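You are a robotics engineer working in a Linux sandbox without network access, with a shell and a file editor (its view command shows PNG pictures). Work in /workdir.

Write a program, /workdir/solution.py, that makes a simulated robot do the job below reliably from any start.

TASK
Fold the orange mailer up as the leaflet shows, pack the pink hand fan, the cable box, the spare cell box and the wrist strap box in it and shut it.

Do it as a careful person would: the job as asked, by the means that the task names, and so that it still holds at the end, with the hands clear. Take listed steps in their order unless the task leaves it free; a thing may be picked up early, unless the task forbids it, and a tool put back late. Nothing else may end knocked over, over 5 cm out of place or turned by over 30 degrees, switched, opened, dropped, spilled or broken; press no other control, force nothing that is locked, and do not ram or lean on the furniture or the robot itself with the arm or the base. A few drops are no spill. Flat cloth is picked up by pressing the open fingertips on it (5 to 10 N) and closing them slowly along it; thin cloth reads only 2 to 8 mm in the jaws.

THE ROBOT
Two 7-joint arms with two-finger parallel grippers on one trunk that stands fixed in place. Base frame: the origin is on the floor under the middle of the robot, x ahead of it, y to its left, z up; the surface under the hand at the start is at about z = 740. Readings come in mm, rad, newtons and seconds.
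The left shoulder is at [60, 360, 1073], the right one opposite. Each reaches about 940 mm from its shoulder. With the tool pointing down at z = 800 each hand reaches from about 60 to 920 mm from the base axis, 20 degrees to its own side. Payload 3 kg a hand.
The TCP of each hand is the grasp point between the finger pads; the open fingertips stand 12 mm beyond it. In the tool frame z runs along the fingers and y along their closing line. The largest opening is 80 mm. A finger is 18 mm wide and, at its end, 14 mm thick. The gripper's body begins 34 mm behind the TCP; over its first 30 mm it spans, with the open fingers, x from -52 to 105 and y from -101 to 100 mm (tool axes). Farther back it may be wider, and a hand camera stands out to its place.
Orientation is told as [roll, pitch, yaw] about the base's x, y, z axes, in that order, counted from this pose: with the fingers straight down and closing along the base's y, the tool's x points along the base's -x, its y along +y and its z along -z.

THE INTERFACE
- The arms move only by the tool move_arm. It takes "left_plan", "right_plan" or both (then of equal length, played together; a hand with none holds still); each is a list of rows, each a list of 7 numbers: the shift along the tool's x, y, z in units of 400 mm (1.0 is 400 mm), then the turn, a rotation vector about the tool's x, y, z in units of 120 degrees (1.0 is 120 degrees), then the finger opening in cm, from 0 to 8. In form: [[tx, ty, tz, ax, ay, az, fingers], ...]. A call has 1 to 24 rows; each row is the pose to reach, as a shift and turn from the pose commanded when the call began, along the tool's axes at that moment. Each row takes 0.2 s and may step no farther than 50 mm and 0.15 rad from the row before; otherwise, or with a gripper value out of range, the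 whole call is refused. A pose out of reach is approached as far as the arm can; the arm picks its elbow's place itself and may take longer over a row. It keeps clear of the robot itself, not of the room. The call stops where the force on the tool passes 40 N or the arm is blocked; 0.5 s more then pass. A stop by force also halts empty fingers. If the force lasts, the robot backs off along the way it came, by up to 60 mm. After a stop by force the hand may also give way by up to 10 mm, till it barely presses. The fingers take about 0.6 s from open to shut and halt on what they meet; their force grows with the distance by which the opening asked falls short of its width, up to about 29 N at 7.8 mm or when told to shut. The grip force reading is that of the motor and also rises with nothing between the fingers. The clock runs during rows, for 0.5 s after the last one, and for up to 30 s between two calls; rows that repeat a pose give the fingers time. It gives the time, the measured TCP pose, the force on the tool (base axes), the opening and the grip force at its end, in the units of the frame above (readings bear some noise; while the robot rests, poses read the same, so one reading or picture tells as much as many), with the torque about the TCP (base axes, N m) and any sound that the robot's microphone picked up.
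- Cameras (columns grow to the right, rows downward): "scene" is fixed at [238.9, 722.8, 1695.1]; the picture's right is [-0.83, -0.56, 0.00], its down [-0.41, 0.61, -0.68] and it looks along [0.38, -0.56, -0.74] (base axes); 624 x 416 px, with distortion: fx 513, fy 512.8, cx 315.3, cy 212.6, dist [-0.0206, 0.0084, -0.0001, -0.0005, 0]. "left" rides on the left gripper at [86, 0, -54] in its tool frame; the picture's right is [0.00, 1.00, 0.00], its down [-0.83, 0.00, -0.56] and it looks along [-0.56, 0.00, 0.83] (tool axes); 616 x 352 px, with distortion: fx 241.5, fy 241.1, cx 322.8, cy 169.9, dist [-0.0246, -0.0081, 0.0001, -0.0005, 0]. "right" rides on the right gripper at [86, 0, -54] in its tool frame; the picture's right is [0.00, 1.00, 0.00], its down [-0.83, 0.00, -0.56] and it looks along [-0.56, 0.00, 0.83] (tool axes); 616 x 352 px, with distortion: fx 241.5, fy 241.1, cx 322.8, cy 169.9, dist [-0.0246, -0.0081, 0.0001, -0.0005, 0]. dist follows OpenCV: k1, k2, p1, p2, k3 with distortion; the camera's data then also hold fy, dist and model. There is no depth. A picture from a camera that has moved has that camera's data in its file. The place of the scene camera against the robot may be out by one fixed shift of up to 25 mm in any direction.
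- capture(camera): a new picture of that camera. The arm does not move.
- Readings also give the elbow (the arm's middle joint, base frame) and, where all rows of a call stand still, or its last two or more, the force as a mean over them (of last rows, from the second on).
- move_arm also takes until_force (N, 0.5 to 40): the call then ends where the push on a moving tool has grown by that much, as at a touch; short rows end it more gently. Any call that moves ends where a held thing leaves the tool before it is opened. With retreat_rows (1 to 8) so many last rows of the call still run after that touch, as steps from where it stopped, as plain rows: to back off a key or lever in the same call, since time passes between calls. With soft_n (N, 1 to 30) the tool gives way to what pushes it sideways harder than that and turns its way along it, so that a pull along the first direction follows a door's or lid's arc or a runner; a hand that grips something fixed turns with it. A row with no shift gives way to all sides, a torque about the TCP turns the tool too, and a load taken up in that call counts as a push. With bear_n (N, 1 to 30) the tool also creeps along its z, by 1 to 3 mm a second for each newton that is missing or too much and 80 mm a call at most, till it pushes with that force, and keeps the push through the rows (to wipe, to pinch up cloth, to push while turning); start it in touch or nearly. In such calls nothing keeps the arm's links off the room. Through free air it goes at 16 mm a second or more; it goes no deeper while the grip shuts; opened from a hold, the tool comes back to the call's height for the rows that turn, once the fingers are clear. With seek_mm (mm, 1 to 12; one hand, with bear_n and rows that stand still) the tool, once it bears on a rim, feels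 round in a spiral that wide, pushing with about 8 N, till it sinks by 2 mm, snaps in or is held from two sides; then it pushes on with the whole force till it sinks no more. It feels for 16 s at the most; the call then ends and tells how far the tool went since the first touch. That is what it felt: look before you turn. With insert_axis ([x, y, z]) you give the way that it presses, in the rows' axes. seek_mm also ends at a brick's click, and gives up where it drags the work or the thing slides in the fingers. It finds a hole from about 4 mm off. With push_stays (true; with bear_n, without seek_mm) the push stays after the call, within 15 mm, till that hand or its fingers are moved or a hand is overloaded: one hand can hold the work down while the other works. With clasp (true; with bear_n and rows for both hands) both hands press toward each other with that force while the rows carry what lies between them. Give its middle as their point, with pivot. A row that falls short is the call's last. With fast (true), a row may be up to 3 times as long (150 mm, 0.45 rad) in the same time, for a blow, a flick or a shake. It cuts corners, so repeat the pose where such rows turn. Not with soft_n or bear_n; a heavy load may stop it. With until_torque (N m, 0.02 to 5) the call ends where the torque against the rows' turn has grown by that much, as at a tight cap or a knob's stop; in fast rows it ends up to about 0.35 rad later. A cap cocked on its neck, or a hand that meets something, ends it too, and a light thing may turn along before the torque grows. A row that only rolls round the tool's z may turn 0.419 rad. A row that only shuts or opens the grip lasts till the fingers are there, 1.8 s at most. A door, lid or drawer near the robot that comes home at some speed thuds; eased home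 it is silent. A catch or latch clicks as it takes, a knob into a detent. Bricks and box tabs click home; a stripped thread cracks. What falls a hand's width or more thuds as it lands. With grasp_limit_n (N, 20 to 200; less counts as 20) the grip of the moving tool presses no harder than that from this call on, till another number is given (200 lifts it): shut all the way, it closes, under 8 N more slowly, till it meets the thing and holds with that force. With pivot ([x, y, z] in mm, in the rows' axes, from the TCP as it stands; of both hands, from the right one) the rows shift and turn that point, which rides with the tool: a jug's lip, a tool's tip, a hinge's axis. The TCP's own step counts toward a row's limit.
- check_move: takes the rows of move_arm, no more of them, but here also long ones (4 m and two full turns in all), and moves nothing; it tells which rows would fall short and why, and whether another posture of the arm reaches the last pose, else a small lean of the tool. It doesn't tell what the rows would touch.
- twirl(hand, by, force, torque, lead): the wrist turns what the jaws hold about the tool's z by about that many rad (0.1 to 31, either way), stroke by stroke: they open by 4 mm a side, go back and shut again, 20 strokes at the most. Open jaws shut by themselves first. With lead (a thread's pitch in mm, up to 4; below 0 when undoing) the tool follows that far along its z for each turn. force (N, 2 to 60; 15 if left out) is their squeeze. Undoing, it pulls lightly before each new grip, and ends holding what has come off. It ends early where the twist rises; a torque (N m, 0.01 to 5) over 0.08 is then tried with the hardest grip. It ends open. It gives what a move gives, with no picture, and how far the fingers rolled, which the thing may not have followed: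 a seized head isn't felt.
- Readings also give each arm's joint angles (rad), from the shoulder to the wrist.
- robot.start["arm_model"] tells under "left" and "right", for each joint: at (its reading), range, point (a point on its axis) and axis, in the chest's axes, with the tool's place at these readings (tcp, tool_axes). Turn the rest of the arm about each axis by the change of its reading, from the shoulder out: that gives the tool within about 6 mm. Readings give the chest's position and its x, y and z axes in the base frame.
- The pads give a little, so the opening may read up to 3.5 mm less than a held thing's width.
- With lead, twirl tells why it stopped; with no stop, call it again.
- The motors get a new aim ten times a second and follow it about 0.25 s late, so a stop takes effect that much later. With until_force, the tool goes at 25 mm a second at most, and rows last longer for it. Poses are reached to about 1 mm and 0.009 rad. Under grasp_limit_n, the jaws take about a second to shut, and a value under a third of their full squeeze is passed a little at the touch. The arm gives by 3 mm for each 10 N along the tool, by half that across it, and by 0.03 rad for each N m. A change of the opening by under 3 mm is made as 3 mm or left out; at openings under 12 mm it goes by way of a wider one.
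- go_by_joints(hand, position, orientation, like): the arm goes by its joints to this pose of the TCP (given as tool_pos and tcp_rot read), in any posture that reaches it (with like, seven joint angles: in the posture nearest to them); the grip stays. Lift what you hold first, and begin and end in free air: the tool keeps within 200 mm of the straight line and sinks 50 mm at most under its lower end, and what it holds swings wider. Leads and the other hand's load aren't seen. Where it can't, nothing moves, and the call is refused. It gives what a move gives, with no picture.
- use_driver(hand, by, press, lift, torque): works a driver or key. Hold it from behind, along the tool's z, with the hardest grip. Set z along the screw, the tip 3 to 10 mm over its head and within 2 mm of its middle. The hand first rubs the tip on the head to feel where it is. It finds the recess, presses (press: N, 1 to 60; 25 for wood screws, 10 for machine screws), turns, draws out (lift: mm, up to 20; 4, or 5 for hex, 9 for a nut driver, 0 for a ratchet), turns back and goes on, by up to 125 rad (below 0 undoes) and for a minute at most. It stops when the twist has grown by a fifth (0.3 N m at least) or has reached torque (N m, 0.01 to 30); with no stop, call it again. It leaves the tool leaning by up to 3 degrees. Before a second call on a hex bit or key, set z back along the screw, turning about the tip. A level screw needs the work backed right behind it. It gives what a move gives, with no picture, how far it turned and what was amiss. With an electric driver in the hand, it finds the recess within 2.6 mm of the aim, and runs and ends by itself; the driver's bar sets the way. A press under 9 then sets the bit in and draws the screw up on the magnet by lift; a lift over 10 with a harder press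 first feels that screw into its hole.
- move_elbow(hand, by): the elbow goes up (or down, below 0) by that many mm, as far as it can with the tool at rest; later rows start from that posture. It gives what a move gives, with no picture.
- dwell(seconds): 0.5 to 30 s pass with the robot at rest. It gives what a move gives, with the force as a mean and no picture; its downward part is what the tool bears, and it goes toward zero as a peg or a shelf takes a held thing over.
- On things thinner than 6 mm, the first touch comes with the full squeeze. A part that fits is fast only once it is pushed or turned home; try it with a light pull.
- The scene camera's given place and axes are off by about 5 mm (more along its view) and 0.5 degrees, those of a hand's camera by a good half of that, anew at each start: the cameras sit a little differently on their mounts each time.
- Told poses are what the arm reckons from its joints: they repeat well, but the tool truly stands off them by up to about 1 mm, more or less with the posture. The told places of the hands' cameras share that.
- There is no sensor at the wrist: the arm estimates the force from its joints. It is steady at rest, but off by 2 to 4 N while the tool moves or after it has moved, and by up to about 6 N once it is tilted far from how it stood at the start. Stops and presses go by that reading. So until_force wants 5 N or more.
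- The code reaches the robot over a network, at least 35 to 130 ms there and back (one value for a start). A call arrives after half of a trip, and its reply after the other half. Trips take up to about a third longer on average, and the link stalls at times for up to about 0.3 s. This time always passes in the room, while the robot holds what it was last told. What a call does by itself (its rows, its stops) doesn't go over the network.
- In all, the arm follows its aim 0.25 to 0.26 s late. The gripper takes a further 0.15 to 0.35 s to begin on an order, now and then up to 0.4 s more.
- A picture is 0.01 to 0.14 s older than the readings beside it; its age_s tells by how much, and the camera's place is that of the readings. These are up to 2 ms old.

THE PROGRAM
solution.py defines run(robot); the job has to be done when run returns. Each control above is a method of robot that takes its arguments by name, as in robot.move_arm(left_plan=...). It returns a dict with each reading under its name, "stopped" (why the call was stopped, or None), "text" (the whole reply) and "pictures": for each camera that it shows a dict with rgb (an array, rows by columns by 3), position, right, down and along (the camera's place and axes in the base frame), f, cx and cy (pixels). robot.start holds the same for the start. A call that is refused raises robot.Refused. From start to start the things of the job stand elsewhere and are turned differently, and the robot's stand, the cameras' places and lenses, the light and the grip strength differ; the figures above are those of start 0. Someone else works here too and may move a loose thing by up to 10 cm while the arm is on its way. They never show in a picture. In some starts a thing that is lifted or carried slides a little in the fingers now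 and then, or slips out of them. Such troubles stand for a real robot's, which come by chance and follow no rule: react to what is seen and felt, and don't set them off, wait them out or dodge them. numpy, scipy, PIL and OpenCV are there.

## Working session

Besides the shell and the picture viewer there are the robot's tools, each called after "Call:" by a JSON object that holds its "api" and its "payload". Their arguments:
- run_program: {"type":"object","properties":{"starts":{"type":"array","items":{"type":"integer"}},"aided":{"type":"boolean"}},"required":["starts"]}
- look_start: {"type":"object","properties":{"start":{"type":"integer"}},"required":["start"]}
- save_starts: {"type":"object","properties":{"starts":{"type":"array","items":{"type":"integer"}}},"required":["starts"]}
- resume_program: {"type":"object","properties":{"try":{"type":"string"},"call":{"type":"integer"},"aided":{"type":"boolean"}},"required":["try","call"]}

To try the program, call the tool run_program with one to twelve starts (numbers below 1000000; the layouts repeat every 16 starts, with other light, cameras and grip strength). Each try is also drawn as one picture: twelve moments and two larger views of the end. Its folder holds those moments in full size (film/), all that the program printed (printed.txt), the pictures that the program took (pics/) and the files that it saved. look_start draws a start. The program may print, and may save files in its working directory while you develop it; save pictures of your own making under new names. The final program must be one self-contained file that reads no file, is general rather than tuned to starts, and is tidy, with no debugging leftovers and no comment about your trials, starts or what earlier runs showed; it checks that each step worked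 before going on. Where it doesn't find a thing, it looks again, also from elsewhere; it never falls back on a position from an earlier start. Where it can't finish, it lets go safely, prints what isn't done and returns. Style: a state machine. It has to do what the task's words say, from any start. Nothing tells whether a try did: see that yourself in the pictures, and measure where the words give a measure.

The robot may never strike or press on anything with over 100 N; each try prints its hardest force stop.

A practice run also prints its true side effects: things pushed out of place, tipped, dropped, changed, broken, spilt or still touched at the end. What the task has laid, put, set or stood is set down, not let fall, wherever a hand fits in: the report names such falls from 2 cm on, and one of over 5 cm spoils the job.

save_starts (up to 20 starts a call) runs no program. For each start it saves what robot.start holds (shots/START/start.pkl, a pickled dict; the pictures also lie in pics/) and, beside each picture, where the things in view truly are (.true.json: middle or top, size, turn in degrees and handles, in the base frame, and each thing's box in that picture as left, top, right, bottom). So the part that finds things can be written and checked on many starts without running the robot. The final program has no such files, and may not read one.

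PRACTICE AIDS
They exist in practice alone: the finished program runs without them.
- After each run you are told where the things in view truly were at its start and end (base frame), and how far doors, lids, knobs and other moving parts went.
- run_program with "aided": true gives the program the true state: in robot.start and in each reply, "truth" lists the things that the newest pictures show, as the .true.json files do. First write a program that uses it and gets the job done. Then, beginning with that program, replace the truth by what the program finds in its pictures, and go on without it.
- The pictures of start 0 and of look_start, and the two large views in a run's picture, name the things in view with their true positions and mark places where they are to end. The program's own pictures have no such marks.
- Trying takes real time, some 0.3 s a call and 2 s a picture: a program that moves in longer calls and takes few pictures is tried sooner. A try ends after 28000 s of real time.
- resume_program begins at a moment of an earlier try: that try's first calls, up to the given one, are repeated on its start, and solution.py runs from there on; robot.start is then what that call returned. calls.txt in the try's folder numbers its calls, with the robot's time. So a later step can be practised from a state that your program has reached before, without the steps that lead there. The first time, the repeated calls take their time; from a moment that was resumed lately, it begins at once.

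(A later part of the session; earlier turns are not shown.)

View /workdir/v/m.png

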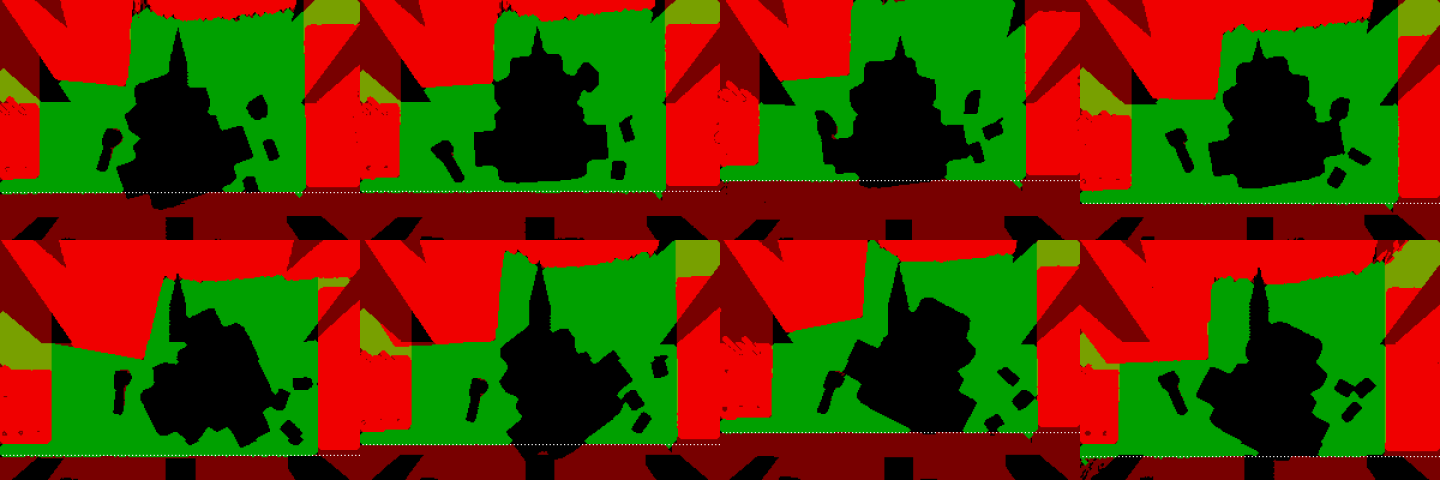

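```bash
cd /workdir; ls; wc -l dev/*.py; ls runs | tail -20
```

```text
dev
pics
runs
shots
solution.py
start0
v
   77 dev/dbg.py
   42 dev/exp_ears.py
   13 dev/exp_full.py
   11 dev/exp_full2.py
   40 dev/exp_survey.py
   54 dev/fold.py
   64 dev/fold_old.py
   18 dev/kin.py
   11 dev/lay.py
   71 dev/lib0.py
  102 dev/model.py
   12 dev/mont.py
  201 dev/motion.py
   33 dev/shape.py
   37 dev/shots.py
  215 dev/sight.py
  232 dev/steps.py
   13 dev/t1.py
   16 dev/t2.py
   18 dev/t3.py
    7 dev/t4.py
   26 dev/util.py
 1313 total
044_start1
045_start1
046_start1
047_start1
048_start1
049_start1
050_start0
051_start1
052_start1
053_start1
054_start16
054_start17
054_start18
054_start19
054_start20
054_start21
054_start22
054_start23
055_start20
056_start22
```

```bash
cd /workdir; cat dev/motion.py dev/model.py
```

```text
import re

import numpy as np
from scipy.spatial.transform import Rotation

HANDS = ("left", "right")
SIDES = (1, -1)
TABLE_Z = 740.0
TIP = 12.0                                   # fingertips beyond the TCP
SHOULDER = {"left": np.array([60.0, 360.0]), "right": np.array([60.0, -360.0])}
TOOL_DOWN = np.diag([-1.0, 1.0, -1.0])
UP = np.array([0.0, 0.0, 1.0])


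class StepFailed(Exception):
    """A step did not have its effect; the state machine decides what follows."""


def sind(a):
    return np.sin(np.radians(a))


def cosd(a):
    return np.cos(np.radians(a))


def vec(*v):
    return np.array(v, float)


def unit(v):
    return np.asarray(v, float) / np.linalg.norm(v)


def turn(axis, degrees):
    return Rotation.from_rotvec(unit(axis) * np.radians(degrees)).as_matrix()


def wrap(degrees, period=360.0):
    return (degrees + period / 2) % period - period / 2


def sweep(a, b, step):
    """Values from a (left out) to b, no farther apart than step."""
    return np.linspace(a, b, max(1, int(np.ceil(abs(b - a) / step))) + 1)[1:]


class Pose:
    """A TCP pose in the base frame, with the opening of the jaws in mm."""

    def __init__(self, p, R, gap):
        self.p, self.R, self.gap = np.array(p, float), R, float(gap)

    def moved(self, shift):
        return Pose(self.p + shift, self.R, self.gap)

    def opened(self, gap):
        return Pose(self.p, self.R, gap)

    def at_height(self, z):
        return self.moved(UP * (TABLE_Z + z - self.p[2]))


def spare_reach(hand, pose):
    """How much farther, in mm, the arm could stretch at this pose."""
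    wrist = pose.p - 210 * pose.R[:, 2] - np.r_[SHOULDER[hand], 1073.0]
    along = wrist @ pose.R[:, 2]
    return 715 - np.hypot(np.sqrt(wrist @ wrist - along ** 2) - 88, along)


class Frame:
    """A frame on the table top. With side -1 it is mirrored, so that one
    description of a fold serves both halves of the mailer and both hands."""

    def __init__(self, x, y, yaw, side=1):
        self.x, self.y, self.yaw, self.side = x, y, yaw, side
        self.origin = vec(x, y, TABLE_Z)
        self.axes = turn(UP, yaw) @ np.diag([side, 1.0, 1.0])
        self.worker, self.helper = HANDS[::-side]

    def on(self, side):
        return Frame(self.x, self.y, self.yaw, side)

    def point(self, p):
        return self.origin + np.asarray(p, float) @ self.axes.T

    def direction(self, d):
        return self.axes @ np.asarray(d, float)

    def local(self, p):
        return (np.asarray(p, float) - self.origin) @ self.axes

    def pose(self, p, fingers, camera, gap, across=0.0, along=TIP):
        """The pose whose tool point (0, across, along) lies at p."""
        z = unit(self.direction(fingers))
        x = self.direction(camera)
        x = unit(x - z * (x @ z))
        R = np.column_stack([x, np.cross(z, x), z])
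        return Pose(self.point(p) - R @ vec(0, self.side * across, along), R, gap)


class Arms:
    """Absolute moves of both arms on top of the robot's relative rows."""

    def __init__(self, robot):
        self.robot, self.reading = robot, robot.start
        self.aim = {hand: self.pose(hand) for hand in HANDS}
        self.clicks, self.carrying = 0, False

    def pose(self, hand):
        R = Rotation.from_euler("xyz", self.reading[hand + "_tcp_rot"]).as_matrix() @ TOOL_DOWN
        return Pose(self.reading[hand + "_tool_pos"], R, np.clip(self.gap(hand), 0, 80))

    def gap(self, hand):
        return self.reading[hand + "_grip_width"]

    def force(self, hand):
        return np.array(self.reading[hand + "_contact_force"])

    def go(self, hand, path, **options):
        return self.together({hand: path}, **options)

    def together(self, paths, step=40.0, swing=0.14, **options):
        """Lead hands through their waypoints in step; step and swing bound one row."""
        paths = {h: p if isinstance(p, list) else [p] for h, p in paths.items()}
        rows = {h: [self.aim[h]] for h in paths}
        for i in range(max(map(len, paths.values()))):
            legs = {h: (rows[h][-1], p[min(i, len(p) - 1)]) for h, p in paths.items()}
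            turns = {h: Rotation.from_matrix(a.R.T @ b.R).as_rotvec() for h, (a, b) in legs.items()}
            count = max(max(np.linalg.norm(b.p - a.p) / step, np.linalg.norm(turns[h]) / swing)
                        for h, (a, b) in legs.items())
            for t in sweep(0, 1, 1 / max(count, 1)):
                for h, (a, b) in legs.items():
                    R = a.R @ Rotation.from_rotvec(turns[h] * t).as_matrix()
                    rows[h].append(Pose(a.p + (b.p - a.p) * t, R, b.gap))
        for first in range(1, max(map(len, rows.values())), 24):
            aims = dict(self.aim)
            stop = self._play({h: r[first:first + 24] for h, r in rows.items()}, options)
            if stop and "held thing" in stop and not self.carrying:
                done = first + int(re.search(r"row (\d+)", stop).group(1))
                rest = {h: rows[h][min(done, len(rows[h]) - 1):] if h in rows else aims[h] for h in HANDS}
                return self.together(rest, step, swing, **options)
            if stop:
                raise StepFailed(stop)

    def _play(self, rows, options):
        plans = {}
        for hand, poses in rows.items():
            a = self.aim[hand]
            plans[hand + "_plan"] = [
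                np.r_[a.R.T @ (b.p - a.p) / 400,
                      Rotation.from_matrix(a.R.T @ b.R).as_rotvec() / np.radians(120),
                      b.gap / 10].tolist() for b in poses]
        self._take(self.robot.move_arm(**plans, **options))
        self.aim.update({hand: poses[-1] for hand, poses in rows.items()})
        if self.reading["stopped"]:
            self._settle(HANDS)
            return self.reading["stopped"]
        short = re.findall(r"(left|right) hand out of reach\D*(\d+)", self.reading["text"])
        if short:
            self.aim.update({hand: poses[int(short[0][1]) - 1] for hand, poses in rows.items()})
            self._settle([hand for hand, _ in short])
            return "a pose was out of reach"

    def _take(self, reading):
        self.reading = reading
        self.clicks += sum(line.count("click") for line in re.findall(r"heard:.*", reading["text"]))

    def _settle(self, hands):
        for hand in hands:
            self.aim[hand] = self.pose(hand).opened(self.aim[hand].gap)

    def unwind(self, hand, pose):
        """Go to a pose in free air with the arm in its plain, elbow-up posture."""
        rot = Rotation.from_matrix(pose.R @ TOOL_DOWN).as_euler("xyz")
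        mirror = 1 if hand == "right" else -1
        bearing = mirror * np.arctan2(*(pose.p[:2] - SHOULDER[hand])[::-1])
        like = [bearing, 0.3, 0.0, 2.3, 0.0, 0.6, bearing - mirror * rot[2]]
        self._take(self.robot.go_by_joints(hand=hand, position=pose.p.tolist(), orientation=rot.tolist(), like=like))
        self.aim[hand] = pose.opened(self.aim[hand].gap)

    def jaws(self, hand, gap):
        self.go(hand, self.aim[hand].opened(gap))

    def release(self, hand, gap=30):
        """Open, and twist a little so that no card clings to a pad."""
        free = self.aim[hand].opened(gap)
        twisted = Pose(free.p, free.R @ turn(UP, 10), gap)
        self.go(hand, free)
        self.go(hand, [twisted, twisted, free])

    def wait(self, seconds):
        while seconds >= 0.5:
            self._take(self.robot.dwell(seconds=min(seconds, 30)))
            seconds -= 30

    def press(self, hand, touch, depth):
        """Ease down on a level surface met at the pose touch, and aim depth mm into it."""
        inward = np.r_[unit(SHOULDER[hand] - touch.p[:2]), 0]
        self.go(hand, touch.moved(UP * 6), step=14)
        self.go(hand, [touch.moved(UP * 2), touch, touch.moved((0.37 * inward - UP) * depth)], step=2)
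from motion import *
# ---------------------------------------------------------------- the things

CARD = 3.0


def slab(outline, low, high):
    """The corners of an upright convex prism."""
    return np.array([(x, y, z) for z in (low, high) for x, y in outline], float)


def rectangle(x0, x1, y0, y1):
    return [(x0, y0), (x1, y0), (x1, y1), (x0, y1)]


def die_cut():
    """The blank's panels as name: (parent, point on the crease, crease axis, corners).
    X runs along the base's long side and Y toward the lid; side panels carry their side."""
    tuck = [(97.5, 278.7), (97.5, 327), (94.5, 337), (87, 344.5), (77, 347.3)]
    ear = [(110, 72), (175.3, 72), (175.3, 126), (150, 139.5), (110, 142)]
    wing = [(102.3, 146), (120, 150), (135.5, 160.5), (150, 176), (167.7, 204), (167.7, 248.5), (102.3, 272)]
    panels = {"base": (None, (0, 0), (1, 0), rectangle(-113.2, 113.2, -69, 69)),
              "front": ("base", (0, -69), (-1, 0), rectangle(-110, 110, -144.6, -69)),
              "back": ("base", (0, 69), (1, 0), rectangle(-110, 110, 69, 144)),
              "lid": ("back", (0, 144), (1, 0), rectangle(-102.3, 102.3, 144, 278.7)),
              "tuck": ("lid", (0, 278.7), (1, 0), tuck + [(-x, y) for x, y in tuck[::-1]])}
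    for s in SIDES:
        for name, parent, crease, outline in (
                ("front ear", "front", 110, [(x, -y) for x, y in ear]),
                ("back ear", "back", 110, ear),
                ("wing", "lid", 102.3, wing),
                ("outer", "base", 113.2, rectangle(113.2, 188.4, -70.5, 70.5)),
                ("rim", ("outer", s), 188.4, rectangle(188.4, 195, -68, 68)),
                ("inner", ("rim", s), 195, [(195, -66.5), (268.7, -63.7), (268.7, 63.7), (195, 66.5)])):
            panels[name, s] = (parent, (s * crease, 0), (0, -s), [(s * x, y) for x, y in outline])
    return {name: (parent, vec(*crease, CARD / 2), vec(*axis, 0), slab(outline, 0, CARD))
            for name, (parent, crease, axis, outline) in panels.items()}


PANELS = die_cut()
PLACE = ("x", "y", "yaw")


class Thing(dict):
    """What is known of a thing: its place on the table and the figures of its shape."""

    def frame(self, side=1):
        return Frame(self["x"], self["y"], self["yaw"], side)

    def but(self, changes):
        return type(self)({**self, **dict(changes)})

    def solids(self):
        frame = self.frame()
        return [frame.point(corners) for corners in self.shape()]


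class Mailer(Thing):
    """Also holds the angle of every crease, under the name of the panel that it carries."""

    def shape(self):
        placed = {None: (np.eye(3), np.zeros(3))}
        for name, (parent, crease, axis, _) in PANELS.items():
            R, shift = placed[parent]
            folded = R @ turn(axis, self[name]) if self[name] else R
            placed[name] = folded, shift + (R - folded) @ crease
        return [panel[3] @ placed[name][0].T + placed[name][1] for name, panel in PANELS.items()]


class Carton(Thing):
    """A small box; its size is given as it lies: length, width, height."""

    period = 180

    def shape(self):
        length, width, height = self["size"]
        return [slab(rectangle(-length / 2, length / 2, -width / 2, width / 2), 0, height)]

    def postures(self):
        a, b, c = sorted(self["size"], reverse=True)
        return [self.but({"size": size}) for size in dict.fromkeys([(a, b, c), (a, c, b), (b, c, a)])]


class Fan(Thing):
    """The fan lies on the rim of its head and the end of its handle, the head toward X."""

    period = 360

    def shape(self):
        ring = [(cosd(a), sind(a)) for a in range(0, 360, 20)]
        head = slab([(59 + 27.5 * c, 27.5 + 27.5 * s) for c, s in ring], -27.5, 27.5)
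        handle = slab([(-86, 6), (-80, 0), (30, 8), (27, 47), (-82, 40), (-87, 34)], -10.7, 10.7)
        return [head[:, [0, 2, 1]], handle[:, [0, 2, 1]] + vec(0, self["offset"], 0)]

    def postures(self):
        return [self.but({"offset": offset}) for offset in (4.0, -4.0)]


GOODS = {"hand fan": Fan(colour="pink", offset=4.0),
         "spare cell box": Carton(colour="blue", size=(70, 24, 24)),
         "cable box": Carton(colour="white", size=(60, 36, 20)),
         "wrist strap box": Carton(colour="green", size=(50, 34, 18))}
```

```bash
cd /workdir; cat dev/sight.py dev/fold.py
```

```text
import cv2
from scipy import ndimage
from model import *
# ---------------------------------------------------------------- seeing

ANGLE_SPREAD = 20.0                          # how far a crease may be off its guess, degrees


def hull(pixels):
    return cv2.convexHull(pixels.astype(np.float32), returnPoints=False).ravel()


def sample(image, pixels, outside=0.0, order=1):
    return ndimage.map_coordinates(image, [pixels[..., 1], pixels[..., 0]], order=order, cval=outside)


class View:
    """An undistorted picture of a hand camera, with the hand's own parts masked."""

    def __init__(self, picture, tool, mount):
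        self.focal, self.centre = vec(picture["f"], picture["fy"]), vec(picture["cx"], picture["cy"])
        lens = np.vstack([np.column_stack([np.diag(self.focal), self.centre]), UP])
        rgb = cv2.undistort(np.ascontiguousarray(picture["rgb"]), lens, np.array(picture["dist"]))
        self.rgb = cv2.GaussianBlur(rgb.astype(np.float32), (0, 0), 0.7)
        self.position = np.array(picture["position"], float)
        self.axes = np.column_stack([picture[name] for name in ("right", "down", "along")])
        self.mount, self.tints = mount, {}
        half = tool.gap / 2
        finger = vec((half - 5, 17), (half + 20, 17), (half + 36, -34), (half - 12, -34))
        parts = [slab(finger * (s, 1), -14, 14)[:, [2, 0, 1]] for s in SIDES]
        parts.append(slab(rectangle(-25, 25, -150, 150), -50, -30))
        self.seen = 1 - self.draw([part @ tool.R.T + tool.p for part in parts])

    def project(self, points):
        local = ((points - self.position) @ self.axes - self.mount[:3]) @ cv2.Rodrigues(np.radians(self.mount[3:]))[0]
        return local[..., :2] / np.maximum(local[..., 2:], 10) * self.focal + self.centre

    def on_plane(self, pixel, height):
        ray = self.axes @ np.r_[(pixel - self.centre) / self.focal, 1]
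        return self.position + ray * (TABLE_Z + height - self.position[2]) / min(ray[2], -1e-3)

    def draw(self, solids):
        image = np.zeros(self.rgb.shape[:2], np.float32)
        for pixels in map(self.project, solids):
            cv2.fillConvexPoly(image, np.round(pixels[hull(pixels)] * 8).astype(np.int32), 1.0, shift=3)
        return image

    def shows(self, thing):
        return sample(self.seen, self.project(np.vstack(thing.solids()))).min() > 0.5

    def tint(self, colour):
        """About 1 where a pixel has that colour and 0 on the grey table."""
        if colour not in self.tints:
            r, g, b = cv2.split(self.rgb)
            if colour == "pale":
                least = self.rgb.min(2)
                value = (least / (cv2.medianBlur(least.astype(np.uint8), 151) + 1.0) - 1) / 0.8 * (b > 0.85 * g)
            elif colour == "white":
                value = self.tint("pale") * (self.rgb.min(2) > 0.8 * self.rgb.max(2))
            else:
                more, less, grey, full, gate = {"orange": (r, g, -0.03, 0.29, b < 0.97 * g),
                                                "pink": (r, g, -0.04, 0.18, b > 0.92 * g),
                                                "blue": (b, r, 0.05, 0.27, b > g),
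                                                "green": (g, r, 0.03, 0.23, g > b)}[colour]
                value = ((more - less) / (more + less + 40) - grey) / (full - grey) * gate
            self.tints[colour] = np.clip(value, 0, 1).astype(np.float32)
        return self.tints[colour]

    def strength(self, colour):
        """Like tint, but print and gloss count as part of the goods."""
        return self.tint(colour) if colour in ("orange", "white") else np.maximum(self.tint(colour), self.tint("pale"))

    def overlap(self, thing, margin=5):
        """Pixels where the thing is expected and its colour is seen, and where either is."""
        expected = self.draw(thing.solids())
        found = (self.strength(thing["colour"]) > 0.5) * cv2.dilate(expected, np.ones((2 * margin + 1,) * 2))
        return vec((expected * found * self.seen).sum(), (np.maximum(expected, found) * self.seen).sum())

    def match_outline(self, thing, search):
        """Pair points on the thing's expected outline with the edges of its colour nearby.
        Returns a function from the thing's corners to the weighted misses in pixels."""
        solids = thing.solids()
        corners = np.vstack(solids)
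        ends, start = [], 0
        for pixels in map(self.project, solids):
            ring = hull(pixels)
            for i, j in zip(ring, np.roll(ring, -1)):
                count = min(int(np.linalg.norm(pixels[j] - pixels[i]) / 4), 40)
                ends += [(start + i, start + j, (k + 0.5) / count) for k in range(count)]
            start += len(pixels)
        i, j, t = np.array(ends).reshape(-1, 3).T
        i, j, t = i.astype(int), j.astype(int), t[:, None]
        along = self.project(corners[j]) - self.project(corners[i])
        outward = along[:, ::-1] * (1, -1) / np.linalg.norm(along, axis=1, keepdims=True)
        expected = self.project(corners[i] * (1 - t) + corners[j] * t)
        steps = np.arange(-search - 1, search + 2)
        lines = expected[:, None] + steps[:, None] * outward[:, None]
        level = sample(self.strength(thing["colour"]), lines) - 0.5
        falls = (level[:, :-1] > 0) & (level[:, 1:] <= 0)
        offsets = np.where(falls, steps[:-1] + level[:, :-1] / np.maximum(-np.diff(level), 1e-6), np.inf)
        offset = offsets[np.arange(len(i)), np.abs(offsets).argmin(1)]
        use = (np.isfinite(offset) & (sample(self.seen, lines).min(1) > 0.9)
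               & (sample(self.draw(solids), expected + 3 * outward) < 0.1))
        # Upright faces are often too dark to tell, so edges on the table count less.
        weight = np.where(np.minimum(corners[i, 2], corners[j, 2]) > TABLE_Z + 1, 1.0, 0.4)
        i, j, t, outward, weight = i[use], j[use], t[use], outward[use], weight[use]
        edge = expected[use] + offset[use, None] * outward
        return lambda c: weight * ((self.project(c[i] * (1 - t) + c[j] * t) - edge) * outward).sum(1)


def agreement(views, thing, margin=5):
    both, either = sum(view.overlap(thing, margin) for view in views)
    return both / max(either, 1)


def fit(views, thing, names=PLACE, mounts=(), searches=(12, 8, 5, 3, 3)):
    """Refine the named figures of a thing, and the given camera mounts, from its outline."""
    spread = np.r_[np.full(len(names), ANGLE_SPREAD), np.tile([3, 3, 3, 0.4, 0.4, 0.4], len(mounts))]
    guess = np.r_[[thing[name] for name in names], np.zeros(6 * len(mounts))]

    def adopt(values):
        for mount, part in zip(mounts, values[len(names):].reshape(-1, 6)):
            mount[:] = part
        return thing.but(zip(names, values))

    def misses(values):
        corners = np.vstack(adopt(values).solids())
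        return np.concatenate([match(corners) for match in matches])

    values = guess.copy()
    for search in searches:
        matches = [view.match_outline(adopt(values), search) for view in views]
        miss = misses(values)
        slope = np.column_stack([misses(values + step) - miss for step in 0.01 * np.eye(len(values))]) / 0.01
        change = np.zeros(len(values))
        for _ in range(4):
            weighted = slope.T / (1 + ((miss + slope @ change) / (search / 4)) ** 2)
            change = np.linalg.solve(weighted @ slope + np.diag(spread ** -2),
                                     (guess - values) / spread ** 2 - weighted @ miss)
        values += change
    return adopt(values)


def search_place(views, mailer, radius, spin):
    """The place near the mailer's last one at which most of it falls on orange pixels."""
    points = np.array([0.75 * c + 0.25 * corners.mean(0) for corners in mailer.shape() for c in corners[len(corners) // 2:]])
    steps = np.arange(-radius, radius + 1, 14.0)
    shifts = np.stack(np.meshgrid(steps, steps, [0.0]), -1).reshape(-1, 1, 3)
    images = [cv2.blur(view.strength("orange") - 0.5, (7, 7)) * view.seen for view in views]
    found = []
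    for yaw in mailer["yaw"] + np.arange(-spin, spin + 1, 5.0):
        placed = mailer.but({"yaw": yaw}).frame().point(points) + shifts
        score = sum(sample(image, view.project(placed), order=0).sum(1) for view, image in zip(views, images))
        dx, dy, _ = shifts[score.argmax(), 0]
        found.append((score.max(), mailer["x"] + dx, mailer["y"] + dy, yaw))
    return mailer.but(zip(PLACE, max(found)[1:]))


def find_good(views, good, plausible):
    """The best match for one of the goods, in any posture, at a plausible spot; else None."""
    found = []
    size = np.ptp(np.vstack(good.postures()[0].shape()), axis=0)
    for view in views:
        blobs = (view.tint(good["colour"]) * view.seen > 0.5).astype(np.uint8)
        blobs = cv2.morphologyEx(blobs, cv2.MORPH_OPEN, np.ones((3, 3)))
        _, _, stats, middles = cv2.connectedComponentsWithStats(cv2.morphologyEx(blobs, cv2.MORPH_CLOSE, np.ones((5, 5))))
        for area, middle in zip(stats[1:, cv2.CC_STAT_AREA], middles[1:]):
            spot = view.on_plane(middle, size[2] / 2)
            scale = view.focal[0] / ((spot - view.position) @ view.axes[:, 2])
            if not (0.2 < area / (size[0] * size[1] * scale ** 2) < 3.5 and plausible(spot)):
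                continue
            for rank, posture in enumerate(good.postures()):
                turned = [posture.but(zip(PLACE, (*spot[:2], yaw))) for yaw in range(0, good.period, 20)]
                best = fit([view], max(turned, key=lambda t: view.overlap(t, 0)[0]), searches=(int(25 * scale) + 3, 6, 3))
                best = fit(views, best, searches=(4, 3))
                scores = sorted((agreement([v], best) for v in views if v.shows(best)), reverse=True)
                if scores and scores[0] > 0.65:
                    found.append((sum(scores[:2]) * (0.96 if rank else 1), best))
    return max(found, key=lambda pair: pair[0], default=(0, None))[1]


class Ground:
    """A map of the table: its front edge and the distance to the nearest foreign thing."""

    CELL, CORNER, SHAPE = 5.0, vec(150, -750), (200, 300)

    def __init__(self, views, things):
        cells = np.stack(np.indices(self.SHAPE), -1) * self.CELL + self.CORNER
        points = np.dstack([cells, np.full(self.SHAPE, TABLE_Z)])
        middle = np.abs(cells - (570, -50)).max(2, where=[True, False], initial=0) < 150
        bare, other = np.zeros((2, *self.SHAPE), bool)
        for view in views:
            hidden = cv2.dilate(view.draw([solid for thing in things for solid in thing.solids()]), np.ones((9, 9)))
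            pixels = view.project(points)
            seen = sample(view.seen * (1 - hidden), pixels) > 0.9
            r, g, b = (np.log(sample(cv2.blur(c, (3, 3)), pixels) + 5) for c in cv2.split(view.rgb))
            shade = np.dstack([r - g, b - g, g])
            off = shade - np.median(shade[seen & middle & (np.abs(cells[..., 1]) < 480)], 0)
            grey = np.linalg.norm(off / (0.1, 0.07, 0.55), axis=2) < 1
            bare |= seen & grey
            other |= seen & ~grey
        bare = ndimage.binary_opening(bare, iterations=2)
        parts, _ = ndimage.label(bare)
        bare = np.isin(parts, parts[middle & bare])
        first = bare.argmax(0)
        sighted = bare.any(0) & other[first - 2, np.arange(self.SHAPE[1])]
        self.edge = self.CORNER[0] + self.CELL * np.median(first[sighted])
        taken = ndimage.binary_opening(other & ~bare & (cells[..., 0] > self.edge + 20), iterations=2)
        self.taken = np.maximum.accumulate(taken, 0)     # what is behind a thing is not known
        self.distance = ndimage.distance_transform_edt(~self.taken) * self.CELL
        self.bare, self.other = bare, other

    def room(self, points):
        """The distance of each point from the nearest foreign thing."""
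        return sample(self.distance, ((points[..., :2] - self.CORNER) / self.CELL)[..., ::-1], order=0)
from motion import *
DOWN = vec(0, 0, -1)
CARD = 3.0


class Rake:
    """Both fingers side by side, swinging a panel about its crease with their flanks."""

    def __init__(self, frame, crease, inward, length, camera=-1, gap=50):
        self.frame, self.crease, self.inward = frame, vec(*crease, 0), vec(*inward, 0)
        self.length, self.camera, self.gap = length, camera, gap

    def pose(self, u, z, lean=0.0, skew=0.0, roll=0.0):
        """The leading edge of the tips lies u inside the crease and z over the table."""
        Q = turn(UP, skew) @ turn(self.inward, -roll) @ turn(np.cross(self.inward, UP), lean)
        ahead = Q @ self.inward
        return self.frame.pose(self.crease + self.inward * u + UP * z - 9 * ahead, Q @ DOWN, self.camera * ahead, self.gap)

    def at(self, angle, lean, depth, push=0.0):
        """The pose that holds the panel at this angle, the tips depth mm past its free edge."""
        out, inner = vec(-cosd(angle), sind(angle)), vec(sind(angle), cosd(angle))
        edge = vec(0, CARD / 2) + out * self.length - inner * CARD / 2
        slope = min(lean, 90 - angle)
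        return self.pose(*(edge + depth * vec(sind(slope), -cosd(slope)) + push * vec(cosd(lean), sind(lean))), lean)


def walk_under(arms, hand, rake, push, lean=14):
    """Get the fingertips lower than the cut edge of a flat panel: one finger lifts the
    edge a little by friction, the other steps in beside it. Returns the shift felt."""
    inward, u = rake.frame.direction(rake.inward), -rake.length
    skew, roll = np.degrees(vec(4.0, 7.0) / (rake.gap + 28))
    arms.go(hand, rake.pose(u - 10, 6, 0, skew), step=25)
    idle = arms.force(hand)
    arms.go(hand, [rake.pose(u - 10, z, 0, skew) for z in (2, -2)], step=1.2)
    level = arms.pose(hand).p[2] + 0.4
    z = floor = level - TABLE_Z - TIP
    arms.go(hand, [rake.pose(u - 10, z, 0, skew), rake.pose(u - 1, z, 0, skew)], step=2.5)
    u -= 1
    for _ in range(7):
        lack = push + (arms.force(hand) - idle) @ inward
        z -= arms.pose(hand).p[2] - level
        if lack < 1.0:
            break
        u += min(3.0, lack / 2.2)
        arms.go(hand, rake.pose(u, z, 0, skew), step=1.5)
    else:
        raise StepFailed("the fingers found no edge to push on")
    felt = (arms.pose(hand).p - rake.pose(-rake.length - 1.3, 0).p) @ inward
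    arms.go(hand, [rake.pose(u, z + 3.5, 0, skew, roll), rake.pose(u + 2, z + 3.5, 0, 0, roll),
                   rake.pose(u + 0.5, z + 3.5, 0, -skew, roll), rake.pose(u + 3, z + 7.5, 0.85 * lean, -skew),
                   rake.pose(u + 4.5, z + 7.5, lean)], step=2)
    if (idle - arms.force(hand)) @ inward < 0.4 * push:
        raise StepFailed("the edge slipped off the fingers")
    return inward * felt + UP * floor
```

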